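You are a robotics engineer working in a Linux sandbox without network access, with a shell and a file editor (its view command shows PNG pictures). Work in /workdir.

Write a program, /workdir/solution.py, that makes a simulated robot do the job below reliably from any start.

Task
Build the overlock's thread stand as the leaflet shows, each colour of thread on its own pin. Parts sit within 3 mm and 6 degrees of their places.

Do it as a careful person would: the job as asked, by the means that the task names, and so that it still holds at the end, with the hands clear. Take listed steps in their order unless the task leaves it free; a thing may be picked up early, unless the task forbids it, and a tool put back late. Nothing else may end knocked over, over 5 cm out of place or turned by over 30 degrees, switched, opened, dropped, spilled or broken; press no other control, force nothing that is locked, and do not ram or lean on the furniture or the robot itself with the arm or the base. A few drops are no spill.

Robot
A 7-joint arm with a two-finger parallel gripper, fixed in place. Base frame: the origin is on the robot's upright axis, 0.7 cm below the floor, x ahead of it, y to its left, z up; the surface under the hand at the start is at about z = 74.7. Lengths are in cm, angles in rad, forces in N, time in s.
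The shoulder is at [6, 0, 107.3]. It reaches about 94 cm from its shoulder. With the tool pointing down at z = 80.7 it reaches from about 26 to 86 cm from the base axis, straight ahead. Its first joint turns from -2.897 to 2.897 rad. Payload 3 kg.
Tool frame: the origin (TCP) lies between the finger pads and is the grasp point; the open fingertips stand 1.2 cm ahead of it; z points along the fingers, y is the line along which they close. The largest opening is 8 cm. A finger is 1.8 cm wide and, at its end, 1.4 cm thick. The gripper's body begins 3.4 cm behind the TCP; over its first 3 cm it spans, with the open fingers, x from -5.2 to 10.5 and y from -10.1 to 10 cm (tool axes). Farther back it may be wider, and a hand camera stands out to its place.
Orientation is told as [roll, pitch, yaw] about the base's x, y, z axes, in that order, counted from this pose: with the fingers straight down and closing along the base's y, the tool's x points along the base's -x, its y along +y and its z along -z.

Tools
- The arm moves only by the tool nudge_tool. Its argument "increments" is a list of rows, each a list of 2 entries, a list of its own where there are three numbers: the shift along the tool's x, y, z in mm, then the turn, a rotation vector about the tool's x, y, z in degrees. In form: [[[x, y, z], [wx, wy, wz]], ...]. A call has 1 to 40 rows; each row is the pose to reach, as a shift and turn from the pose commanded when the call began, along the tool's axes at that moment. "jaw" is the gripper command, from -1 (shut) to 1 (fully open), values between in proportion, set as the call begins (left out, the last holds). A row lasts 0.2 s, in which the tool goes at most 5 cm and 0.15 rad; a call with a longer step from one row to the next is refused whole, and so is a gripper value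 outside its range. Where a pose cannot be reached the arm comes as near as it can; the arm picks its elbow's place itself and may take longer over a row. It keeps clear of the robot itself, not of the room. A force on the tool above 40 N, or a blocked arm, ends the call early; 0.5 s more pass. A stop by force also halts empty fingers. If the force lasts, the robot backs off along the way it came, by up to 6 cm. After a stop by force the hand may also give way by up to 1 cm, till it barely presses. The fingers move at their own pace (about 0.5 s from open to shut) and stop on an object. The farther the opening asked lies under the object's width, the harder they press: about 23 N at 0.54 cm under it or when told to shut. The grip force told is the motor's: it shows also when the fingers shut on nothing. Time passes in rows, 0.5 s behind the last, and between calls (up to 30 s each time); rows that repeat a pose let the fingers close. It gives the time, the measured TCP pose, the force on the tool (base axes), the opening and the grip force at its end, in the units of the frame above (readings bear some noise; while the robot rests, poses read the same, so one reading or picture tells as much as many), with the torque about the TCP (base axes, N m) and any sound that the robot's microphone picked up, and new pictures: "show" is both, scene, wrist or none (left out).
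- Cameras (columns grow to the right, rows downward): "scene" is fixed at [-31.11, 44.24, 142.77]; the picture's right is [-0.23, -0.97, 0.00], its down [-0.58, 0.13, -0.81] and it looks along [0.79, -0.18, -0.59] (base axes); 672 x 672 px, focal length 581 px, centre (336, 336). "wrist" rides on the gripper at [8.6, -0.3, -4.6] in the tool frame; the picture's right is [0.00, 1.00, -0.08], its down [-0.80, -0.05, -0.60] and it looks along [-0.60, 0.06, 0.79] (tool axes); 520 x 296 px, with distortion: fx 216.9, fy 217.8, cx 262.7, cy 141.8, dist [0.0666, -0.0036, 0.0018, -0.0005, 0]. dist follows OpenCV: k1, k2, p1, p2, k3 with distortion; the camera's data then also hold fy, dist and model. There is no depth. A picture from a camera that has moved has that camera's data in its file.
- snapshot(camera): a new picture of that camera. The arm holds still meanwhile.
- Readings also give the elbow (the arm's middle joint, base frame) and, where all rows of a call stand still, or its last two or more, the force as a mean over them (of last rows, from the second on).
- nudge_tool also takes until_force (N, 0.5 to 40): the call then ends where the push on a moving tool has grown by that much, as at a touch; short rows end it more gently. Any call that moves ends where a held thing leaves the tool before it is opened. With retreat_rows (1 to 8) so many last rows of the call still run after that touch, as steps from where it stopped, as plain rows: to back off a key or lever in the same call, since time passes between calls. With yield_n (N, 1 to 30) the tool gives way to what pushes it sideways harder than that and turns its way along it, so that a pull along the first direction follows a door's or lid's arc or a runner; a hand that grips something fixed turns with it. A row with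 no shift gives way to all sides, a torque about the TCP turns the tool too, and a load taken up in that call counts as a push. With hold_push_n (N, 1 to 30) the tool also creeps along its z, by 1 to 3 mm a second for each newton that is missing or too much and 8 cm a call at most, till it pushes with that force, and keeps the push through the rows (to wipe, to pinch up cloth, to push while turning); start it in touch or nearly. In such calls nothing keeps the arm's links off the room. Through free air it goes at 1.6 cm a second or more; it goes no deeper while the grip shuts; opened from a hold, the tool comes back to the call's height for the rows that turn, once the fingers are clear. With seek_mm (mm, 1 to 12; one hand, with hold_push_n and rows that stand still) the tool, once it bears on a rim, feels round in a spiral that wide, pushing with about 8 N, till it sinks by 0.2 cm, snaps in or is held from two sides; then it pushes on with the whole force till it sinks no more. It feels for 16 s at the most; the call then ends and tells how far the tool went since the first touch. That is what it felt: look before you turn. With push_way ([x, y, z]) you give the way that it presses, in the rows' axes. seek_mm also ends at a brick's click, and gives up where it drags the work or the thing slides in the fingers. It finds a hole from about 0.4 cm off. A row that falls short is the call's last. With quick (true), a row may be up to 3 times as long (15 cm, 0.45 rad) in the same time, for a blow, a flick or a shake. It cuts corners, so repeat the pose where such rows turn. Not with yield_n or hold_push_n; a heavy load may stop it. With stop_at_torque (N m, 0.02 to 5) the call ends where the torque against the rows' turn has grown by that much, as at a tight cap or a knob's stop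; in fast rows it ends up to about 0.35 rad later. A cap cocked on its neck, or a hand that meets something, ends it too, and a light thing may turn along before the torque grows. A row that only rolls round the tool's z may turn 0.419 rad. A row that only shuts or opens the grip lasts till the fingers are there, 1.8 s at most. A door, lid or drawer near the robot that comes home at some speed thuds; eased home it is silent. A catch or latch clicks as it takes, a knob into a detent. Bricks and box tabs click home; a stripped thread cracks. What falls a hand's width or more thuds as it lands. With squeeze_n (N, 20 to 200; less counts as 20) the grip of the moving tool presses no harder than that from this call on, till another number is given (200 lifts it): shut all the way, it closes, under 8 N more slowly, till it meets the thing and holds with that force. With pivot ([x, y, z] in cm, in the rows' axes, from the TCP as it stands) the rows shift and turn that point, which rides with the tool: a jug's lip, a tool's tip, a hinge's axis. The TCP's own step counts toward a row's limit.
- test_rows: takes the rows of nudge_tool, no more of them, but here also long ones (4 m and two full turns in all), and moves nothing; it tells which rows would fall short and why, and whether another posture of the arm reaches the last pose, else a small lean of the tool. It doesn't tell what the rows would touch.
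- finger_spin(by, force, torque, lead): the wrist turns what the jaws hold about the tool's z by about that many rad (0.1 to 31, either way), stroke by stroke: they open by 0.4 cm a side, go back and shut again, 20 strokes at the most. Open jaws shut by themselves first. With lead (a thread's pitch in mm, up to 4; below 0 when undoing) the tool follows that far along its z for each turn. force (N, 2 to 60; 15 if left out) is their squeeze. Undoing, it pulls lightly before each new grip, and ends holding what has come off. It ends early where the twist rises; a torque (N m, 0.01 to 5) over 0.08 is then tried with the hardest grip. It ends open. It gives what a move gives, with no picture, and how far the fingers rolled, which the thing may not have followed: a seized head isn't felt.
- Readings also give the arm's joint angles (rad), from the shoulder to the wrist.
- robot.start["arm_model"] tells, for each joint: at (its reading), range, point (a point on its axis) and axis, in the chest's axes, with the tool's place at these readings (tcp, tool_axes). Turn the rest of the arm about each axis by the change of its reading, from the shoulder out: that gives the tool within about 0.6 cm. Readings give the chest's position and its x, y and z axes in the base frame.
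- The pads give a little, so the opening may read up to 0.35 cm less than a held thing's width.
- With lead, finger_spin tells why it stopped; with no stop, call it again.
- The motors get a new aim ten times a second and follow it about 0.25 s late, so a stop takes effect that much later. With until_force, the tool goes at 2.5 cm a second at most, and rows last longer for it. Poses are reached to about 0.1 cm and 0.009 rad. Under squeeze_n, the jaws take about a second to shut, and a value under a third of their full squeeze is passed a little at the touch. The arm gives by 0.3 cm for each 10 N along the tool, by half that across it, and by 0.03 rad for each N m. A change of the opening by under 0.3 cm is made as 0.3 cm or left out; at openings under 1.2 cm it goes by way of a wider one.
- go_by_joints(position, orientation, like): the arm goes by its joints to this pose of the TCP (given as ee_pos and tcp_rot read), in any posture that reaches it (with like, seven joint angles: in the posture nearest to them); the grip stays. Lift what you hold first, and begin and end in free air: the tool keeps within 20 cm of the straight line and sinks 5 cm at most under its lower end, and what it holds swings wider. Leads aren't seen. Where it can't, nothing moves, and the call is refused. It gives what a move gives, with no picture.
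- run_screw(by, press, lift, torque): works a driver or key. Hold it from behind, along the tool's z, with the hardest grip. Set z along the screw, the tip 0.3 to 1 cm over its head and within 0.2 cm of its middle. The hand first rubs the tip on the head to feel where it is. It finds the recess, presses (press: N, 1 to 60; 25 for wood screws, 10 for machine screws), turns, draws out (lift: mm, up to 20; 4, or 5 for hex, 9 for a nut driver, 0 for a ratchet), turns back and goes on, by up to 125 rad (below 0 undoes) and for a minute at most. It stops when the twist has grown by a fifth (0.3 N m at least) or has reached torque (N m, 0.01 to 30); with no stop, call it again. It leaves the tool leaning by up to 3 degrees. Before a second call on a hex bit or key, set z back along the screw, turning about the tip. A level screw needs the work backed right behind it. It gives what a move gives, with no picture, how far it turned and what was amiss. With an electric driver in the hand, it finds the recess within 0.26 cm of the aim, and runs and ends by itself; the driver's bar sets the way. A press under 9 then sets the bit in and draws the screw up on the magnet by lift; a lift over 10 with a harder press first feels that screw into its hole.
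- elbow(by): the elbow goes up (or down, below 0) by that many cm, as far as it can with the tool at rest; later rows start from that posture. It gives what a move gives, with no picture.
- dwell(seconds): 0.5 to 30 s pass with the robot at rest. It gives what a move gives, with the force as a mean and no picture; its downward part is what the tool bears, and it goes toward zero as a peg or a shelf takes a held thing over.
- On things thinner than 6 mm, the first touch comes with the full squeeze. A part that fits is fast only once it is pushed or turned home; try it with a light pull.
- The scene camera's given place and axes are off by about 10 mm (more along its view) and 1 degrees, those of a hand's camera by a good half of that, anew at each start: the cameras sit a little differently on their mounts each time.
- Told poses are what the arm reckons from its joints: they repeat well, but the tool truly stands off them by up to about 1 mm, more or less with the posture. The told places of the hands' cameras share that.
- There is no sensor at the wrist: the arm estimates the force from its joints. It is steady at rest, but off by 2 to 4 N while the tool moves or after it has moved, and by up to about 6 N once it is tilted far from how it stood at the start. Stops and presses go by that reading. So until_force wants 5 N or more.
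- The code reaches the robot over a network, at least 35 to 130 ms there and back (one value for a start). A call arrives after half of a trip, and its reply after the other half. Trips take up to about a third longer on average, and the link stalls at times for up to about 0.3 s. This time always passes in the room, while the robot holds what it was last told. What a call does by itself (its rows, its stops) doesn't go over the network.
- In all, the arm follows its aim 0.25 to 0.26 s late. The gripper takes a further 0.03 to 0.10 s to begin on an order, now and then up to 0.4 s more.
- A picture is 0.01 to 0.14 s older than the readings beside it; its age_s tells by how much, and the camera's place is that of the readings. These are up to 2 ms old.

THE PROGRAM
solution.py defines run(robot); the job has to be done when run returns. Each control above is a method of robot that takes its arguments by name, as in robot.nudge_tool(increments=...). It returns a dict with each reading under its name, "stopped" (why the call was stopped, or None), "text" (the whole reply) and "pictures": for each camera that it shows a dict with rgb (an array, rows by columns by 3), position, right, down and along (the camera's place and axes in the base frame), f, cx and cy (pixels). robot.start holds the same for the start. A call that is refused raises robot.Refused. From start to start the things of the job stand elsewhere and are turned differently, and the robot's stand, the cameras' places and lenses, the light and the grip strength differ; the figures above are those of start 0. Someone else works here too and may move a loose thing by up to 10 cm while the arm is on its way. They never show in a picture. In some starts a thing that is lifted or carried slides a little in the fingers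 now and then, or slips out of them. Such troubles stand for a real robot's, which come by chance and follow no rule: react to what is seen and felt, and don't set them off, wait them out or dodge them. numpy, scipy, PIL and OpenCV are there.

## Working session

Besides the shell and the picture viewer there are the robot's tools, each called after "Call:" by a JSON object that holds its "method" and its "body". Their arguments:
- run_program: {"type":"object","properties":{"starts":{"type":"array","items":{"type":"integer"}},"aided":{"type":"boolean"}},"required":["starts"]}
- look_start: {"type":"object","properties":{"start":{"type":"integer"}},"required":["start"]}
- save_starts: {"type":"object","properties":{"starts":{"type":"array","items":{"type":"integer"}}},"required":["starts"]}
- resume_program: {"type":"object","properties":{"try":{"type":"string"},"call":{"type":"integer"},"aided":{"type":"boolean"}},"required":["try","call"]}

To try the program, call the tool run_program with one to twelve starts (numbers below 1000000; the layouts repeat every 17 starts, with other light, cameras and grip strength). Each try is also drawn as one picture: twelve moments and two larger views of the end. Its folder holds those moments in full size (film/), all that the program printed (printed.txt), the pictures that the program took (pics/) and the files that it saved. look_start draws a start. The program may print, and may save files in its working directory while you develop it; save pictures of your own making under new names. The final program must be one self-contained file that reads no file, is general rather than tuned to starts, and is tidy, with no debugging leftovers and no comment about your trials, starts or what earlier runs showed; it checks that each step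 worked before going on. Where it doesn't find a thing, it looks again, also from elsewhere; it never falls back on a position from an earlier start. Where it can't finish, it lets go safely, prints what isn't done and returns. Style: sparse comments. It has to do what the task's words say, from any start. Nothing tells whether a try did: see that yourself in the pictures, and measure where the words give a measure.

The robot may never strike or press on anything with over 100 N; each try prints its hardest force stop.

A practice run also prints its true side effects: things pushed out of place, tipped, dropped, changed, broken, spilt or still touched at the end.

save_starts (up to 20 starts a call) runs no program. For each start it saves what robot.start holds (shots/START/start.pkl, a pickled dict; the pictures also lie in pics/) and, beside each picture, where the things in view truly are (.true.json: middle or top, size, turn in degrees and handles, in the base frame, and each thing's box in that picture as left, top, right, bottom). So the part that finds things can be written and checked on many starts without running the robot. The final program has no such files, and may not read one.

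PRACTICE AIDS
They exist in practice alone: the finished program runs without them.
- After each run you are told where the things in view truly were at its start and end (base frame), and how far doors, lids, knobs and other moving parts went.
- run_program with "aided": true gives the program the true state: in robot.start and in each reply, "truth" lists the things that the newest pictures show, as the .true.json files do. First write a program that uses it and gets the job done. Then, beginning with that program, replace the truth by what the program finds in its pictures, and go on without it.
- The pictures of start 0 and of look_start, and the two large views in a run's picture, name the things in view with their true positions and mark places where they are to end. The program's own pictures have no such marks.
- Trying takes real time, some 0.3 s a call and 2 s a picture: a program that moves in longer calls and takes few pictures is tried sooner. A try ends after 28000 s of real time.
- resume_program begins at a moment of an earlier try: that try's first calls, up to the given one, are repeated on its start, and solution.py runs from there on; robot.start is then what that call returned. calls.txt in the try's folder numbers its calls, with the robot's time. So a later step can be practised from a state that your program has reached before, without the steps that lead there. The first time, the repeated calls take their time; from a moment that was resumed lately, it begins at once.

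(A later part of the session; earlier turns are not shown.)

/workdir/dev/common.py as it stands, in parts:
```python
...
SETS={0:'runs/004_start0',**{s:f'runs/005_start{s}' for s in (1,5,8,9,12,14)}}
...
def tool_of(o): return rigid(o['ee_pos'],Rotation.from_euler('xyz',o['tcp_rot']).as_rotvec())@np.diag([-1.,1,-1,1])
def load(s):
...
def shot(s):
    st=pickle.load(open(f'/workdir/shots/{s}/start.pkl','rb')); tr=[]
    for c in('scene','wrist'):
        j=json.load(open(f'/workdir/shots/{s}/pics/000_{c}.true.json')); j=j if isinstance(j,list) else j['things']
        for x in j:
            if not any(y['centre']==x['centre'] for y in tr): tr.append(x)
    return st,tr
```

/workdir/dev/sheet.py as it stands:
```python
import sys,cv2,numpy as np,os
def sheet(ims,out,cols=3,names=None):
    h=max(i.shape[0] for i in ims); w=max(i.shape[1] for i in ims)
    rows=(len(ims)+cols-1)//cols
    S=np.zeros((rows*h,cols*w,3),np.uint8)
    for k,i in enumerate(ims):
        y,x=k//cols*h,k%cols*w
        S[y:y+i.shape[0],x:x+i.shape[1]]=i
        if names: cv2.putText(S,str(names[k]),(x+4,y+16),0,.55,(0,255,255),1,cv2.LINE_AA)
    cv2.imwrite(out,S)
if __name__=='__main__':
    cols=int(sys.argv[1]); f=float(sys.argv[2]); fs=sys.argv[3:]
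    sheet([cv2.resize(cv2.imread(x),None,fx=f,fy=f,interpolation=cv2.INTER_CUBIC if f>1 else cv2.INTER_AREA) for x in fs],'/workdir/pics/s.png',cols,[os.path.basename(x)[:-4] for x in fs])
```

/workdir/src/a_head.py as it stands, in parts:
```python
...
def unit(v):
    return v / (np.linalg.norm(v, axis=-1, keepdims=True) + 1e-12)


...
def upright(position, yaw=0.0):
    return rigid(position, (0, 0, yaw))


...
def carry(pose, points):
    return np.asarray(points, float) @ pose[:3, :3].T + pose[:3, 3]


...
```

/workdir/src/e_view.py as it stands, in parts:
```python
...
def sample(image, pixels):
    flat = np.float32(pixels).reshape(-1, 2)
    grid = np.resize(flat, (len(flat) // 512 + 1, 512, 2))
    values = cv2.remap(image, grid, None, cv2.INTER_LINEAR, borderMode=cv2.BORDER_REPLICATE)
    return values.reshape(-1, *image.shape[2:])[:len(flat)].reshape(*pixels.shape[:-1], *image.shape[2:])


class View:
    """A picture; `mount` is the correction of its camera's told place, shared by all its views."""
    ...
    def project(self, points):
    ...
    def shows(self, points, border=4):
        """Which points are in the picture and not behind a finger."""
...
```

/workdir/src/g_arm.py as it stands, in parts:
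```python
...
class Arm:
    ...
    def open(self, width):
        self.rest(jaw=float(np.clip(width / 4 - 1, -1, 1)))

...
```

View /workdir/pics/s.png

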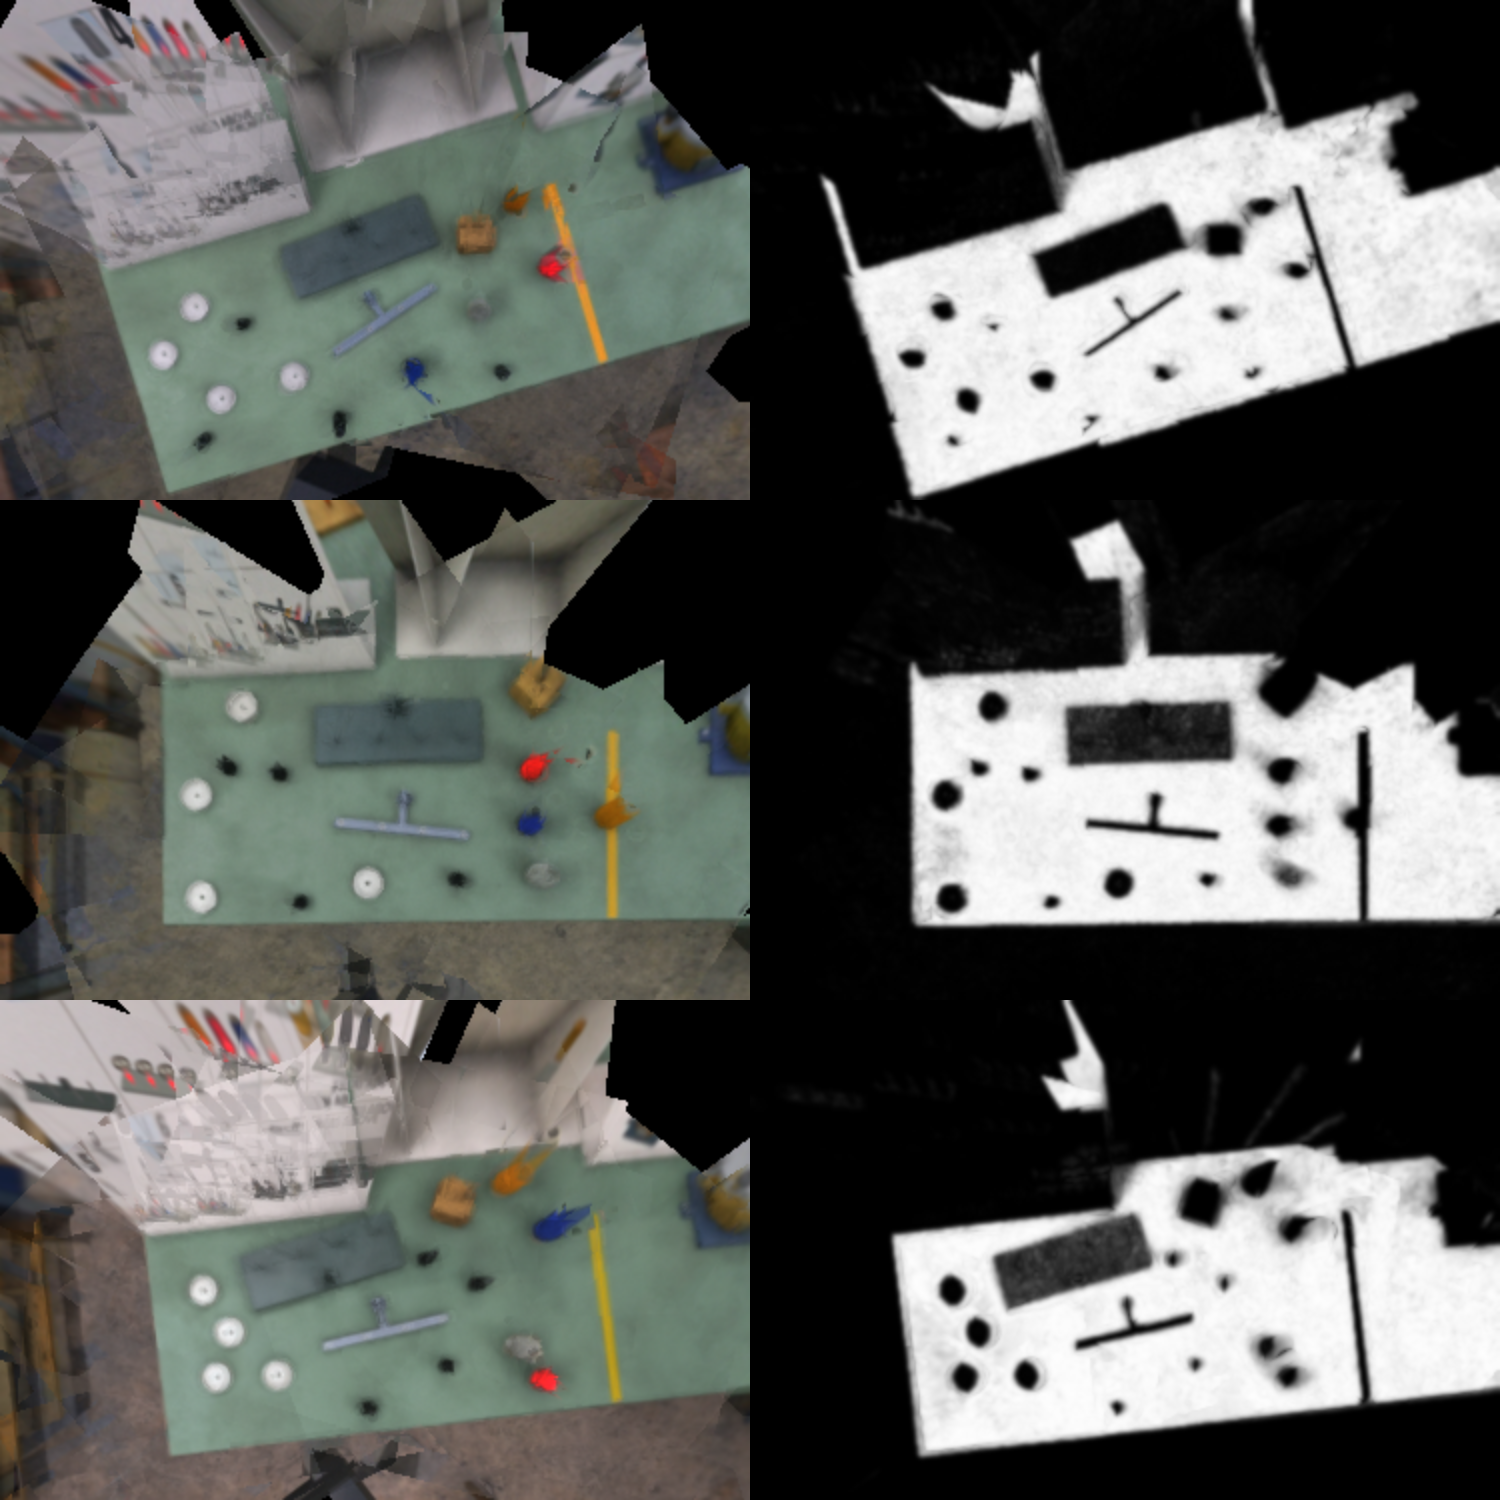

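```bash
cd /workdir; python - <<'E'
import sys; sys.path.insert(0,'dev')
from common import *
for s in range(40):
    l=[(t['centre'],t['size'],t['yaw']) for t in shot(s)[1] if t['name']=='leaflet']
    if l: print(s,l)
ims=[]
cal=pickle.load(open('/workdir/dev/cal.pkl','rb'))
for s in SETS:
    L,views,tr=load(s); views[0].mount[:]=cal[s][0]
    print(s,[(t['centre'],t['size'],t['yaw']) for t in tr if t['name']=='leaflet'],{t['name'] for t in tr}-{'leaflet','cone dish','cone adapter','overlock cone','thread guide arm','square mast','mast block','thread stand base'})
    for t in tr:
        if t['name']=='leaflet' and len(ims)<4:
            F=upright([*t['centre'][:2],t['foot_top_z'][0]],np.radians(t['yaw'])); up=unit(np.array([0,12.15,26.3]))
            X,Y=np.meshgrid(np.arange(-24,24,1/16),np.arange(32,-3,-1/16)); G=carry(F,X[...,None]*[1,0,0]+Y[...,None]*up+[0,-9.55,0])
            v=max(views,key=lambda v:v.shows(G[::20,::20]).mean()*cv2.contourArea(np.float32(v.project(G[[0,0,-1,-1],[0,-1,-1,0]])))**.2)
            im=np.uint8(sample(v.rgb,v.project(G))[...,::-1]).copy(); cv2.rectangle(im,(int(3.2*16),3*16),(int(44.8*16),32*16),(0,0,255)); ims.append(im)
sheet(ims,'pics/s.png',2)
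E
```

```text
0 [([60.1, 61.1, 87.8], [41.6, 19.1, 26.3], -50.0)]
30 [([61.5, 67.0, 85.8], [38.8, 17.8, 24.5], -48.0)]
31 [([36.4, 81.5, 88.3], [43.5, 20.0, 27.5], -30.0)]
0 [([60.1, 61.1, 87.8], [41.6, 19.1, 26.3], -50.0)] set()
1 [([47.8, 88.7, 87.9], [41.3, 19.0, 26.1], -37.0)] set()
5 [([74.8, 59.2, 87.5], [43.9, 20.1, 27.7], -54.0)] set()
8 [] {'cover nut'}
9 [([79.0, 52.9, 86.9], [40.0, 18.4, 25.3], -56.0)] set()
12 [([22.3, 96.8, 86.4], [41.1, 18.8, 26.0], -35.0)] set()
14 [([36.4, 81.5, 88.3], [43.5, 20.0, 27.5], -30.0)] set()
```

View /workdir/pics/s.png

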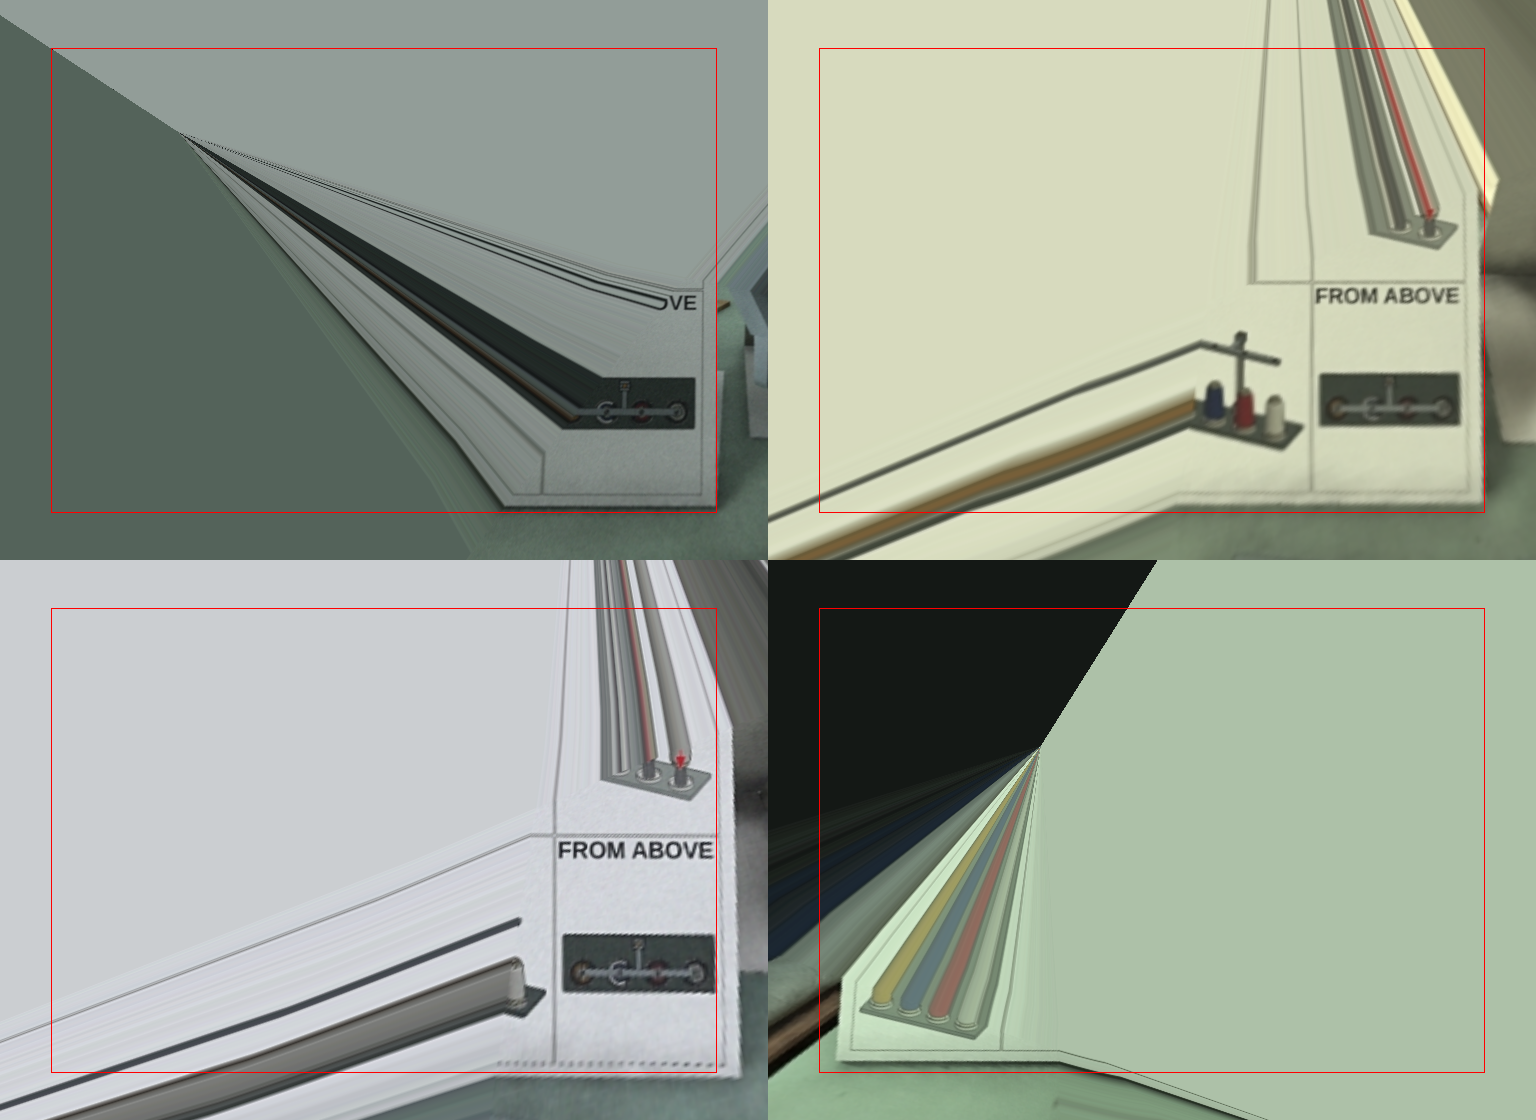

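```bash
cd /workdir; python - <<'E'
import sys; sys.path.insert(0,'dev')
from common import *
ims=[]
cal=pickle.load(open('/workdir/dev/cal.pkl','rb'))
for s in (0,5,12,14):
    L,views,tr=load(s); views[0].mount[:]=cal[s][0]
    if s==0: views=[View(o['pictures']['wrist'],views[0].mount,tool_of(o),o['gripper_width']) for t,o in pickle.load(open('runs/006_start0/log.pkl','rb'))[57:58]]
    for t in tr:
        if t['name']=='leaflet' and len(ims)<4:
            F=upright([*t['centre'][:2],t['foot_top_z'][0]],np.radians(t['yaw'])); up=unit(np.array([0,12.15,26.3]))
            X,Y=np.meshgrid(np.arange(-24,24,1/16),np.arange(32,-3,-1/16)); G=carry(F,(X[...,None]*[1,0,0]+Y[...,None]*up+[0,-9.55,0])*t['size'][0]/41.6)
            v=max(views,key=lambda v:v.shows(G[::20,::20]).mean())
            im=np.uint8(sample(v.rgb,v.project(G))[...,::-1]).copy(); cv2.rectangle(im,(int(3.2*16),3*16),(int(44.8*16),32*16),(0,0,255)); ims.append(im)
sheet(ims,'pics/s.png',2)
E
```

```text
(no output)
```

View /workdir/pics/s.png

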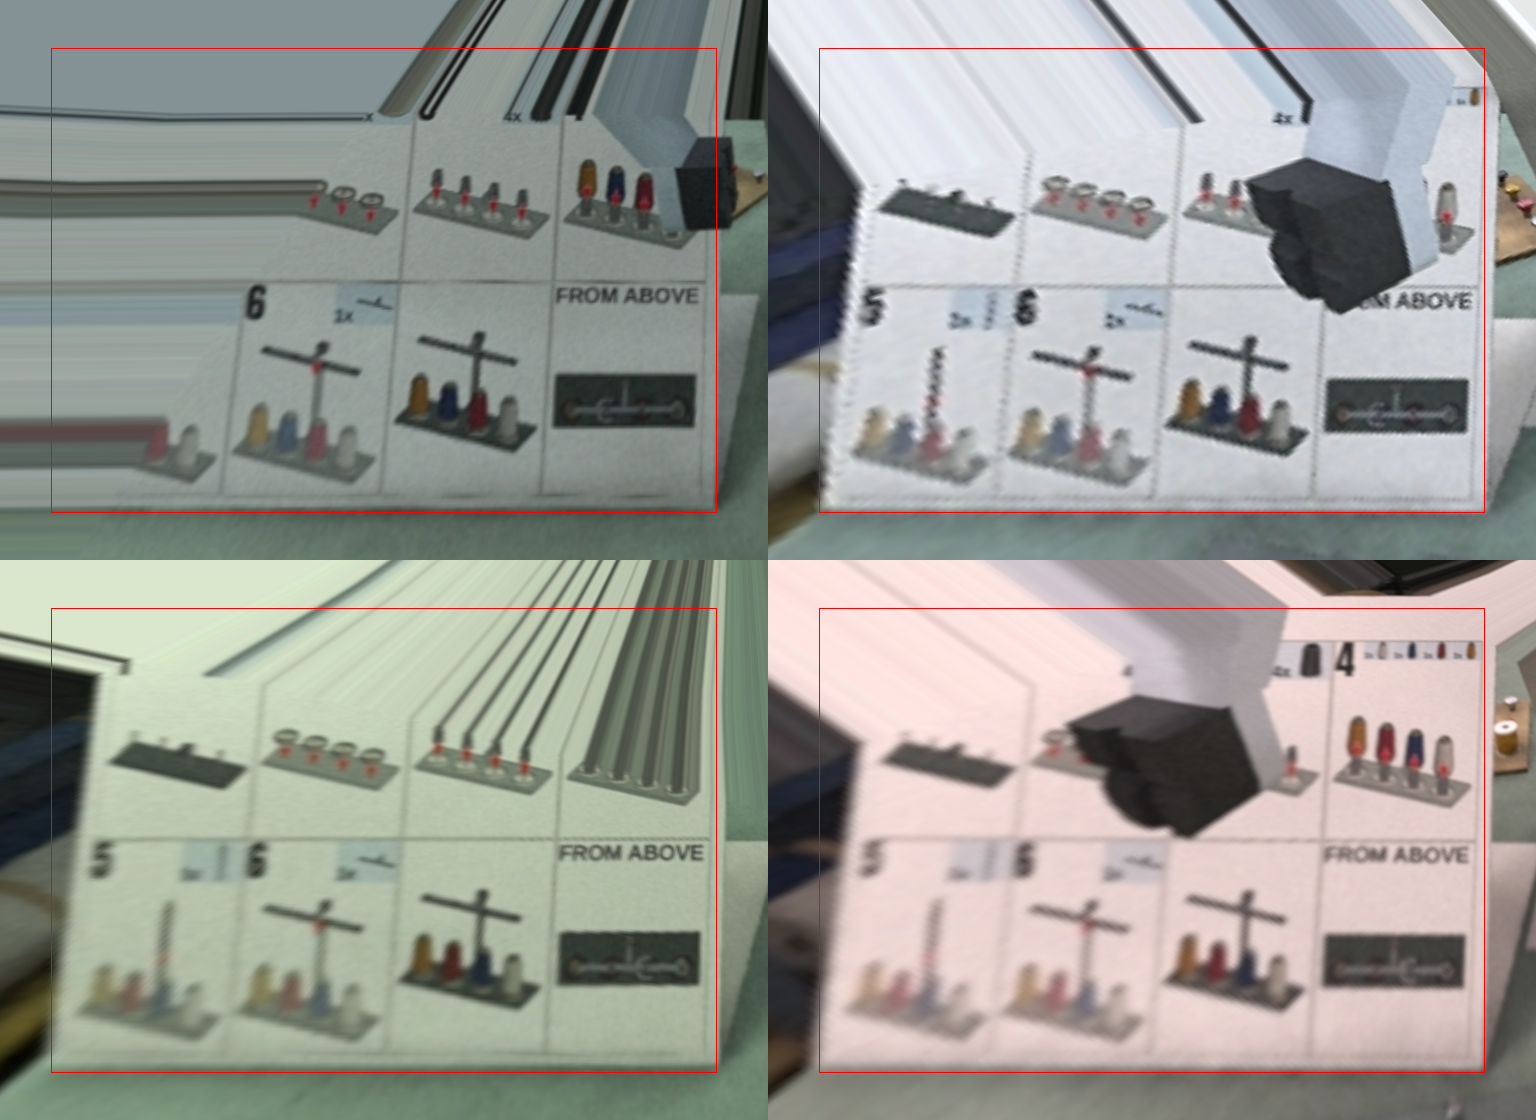

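```bash
cd /workdir; python - <<'E' 2>&1 | grep -v -i "warn\|nan"
import sys; sys.path.insert(0,'dev')
from common import *
from scipy.optimize import minimize
ims=[]
cal=pickle.load(open('/workdir/dev/cal.pkl','rb'))
for s in (0,5,9,14):
    L,views,tr=load(s); views[0].mount[:]=cal[s][0]
    t=[t for t in tr if t['name']=='leaflet'][0]
    F=upright([*t['centre'][:2],cal[s][1][0][2,3]],np.radians(t['yaw']))
    def grid(p,X,Y): return carry(F@upright((0,0,0),p[2]/57),(X[...,None]*[1,0,0]+Y[...,None]*[0,np.sin(p[0]/57.3),np.cos(p[0]/57.3)]+[0,-9.55+p[1],0])*t['size'][0]/41.6)
    X,Y=np.meshgrid(np.arange(-19,19,1/4),np.arange(26,1,-1/4))
    vs=[v for v in views if v.tag in('sweep','cal') and v.shows(grid([28,0,0],X,Y)).mean()>.15]; M=[v.shows(grid([28,0,0],X,Y),10) for v in vs]
    def cost(p):
        G=grid(p,X,Y); S=np.array([cv2.GaussianBlur(np.log(sample(v.rgb,v.project(G))[...,1]+5),(0,0),1.2) for v in vs])
        for a,m in zip(S,M): a-=np.median(a[m]); a[~m]=np.nan
        return np.nanmean(np.minimum(np.abs(S-np.nanmean(S,0)),.3))
    r=minimize(cost,[28,0,0],method='Nelder-Mead',options=dict(initial_simplex=np.array([28,0,0])+np.vstack([np.zeros(3),np.diag([2,.5,.5])]),xatol=.02)); print(s,r.x,r.fun)
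    X,Y=np.meshgrid(np.arange(-24,24,1/16),np.arange(33,-2,-1/16)); G=grid(r.x,X,Y)
    S=[]
    for v in vs:
        a=sample(v.rgb,v.project(G)); m=v.shows(G); a*=190/np.median(a[m]); a[~m]=np.nan; S.append(a)
    im=np.uint8(np.clip(np.nan_to_num(np.nanmedian(S,0)),0,255))[...,::-1].copy(); cv2.rectangle(im,(int(3.2*16),3*16),(int(44.8*16),33*16),(0,0,255)); ims.append(im)
sheet(ims[::3],'pics/s.png',2)
E
```

```text
0 [29.982 -0.286  0.066] 0.021011732518672943
5 [28.801  0.021  0.099] 0.023704461753368378
9 [29.197 -0.097 -0.089] 0.014557796530425549
14 [29.794 -0.21  -0.25 ] 0.022889394313097
```

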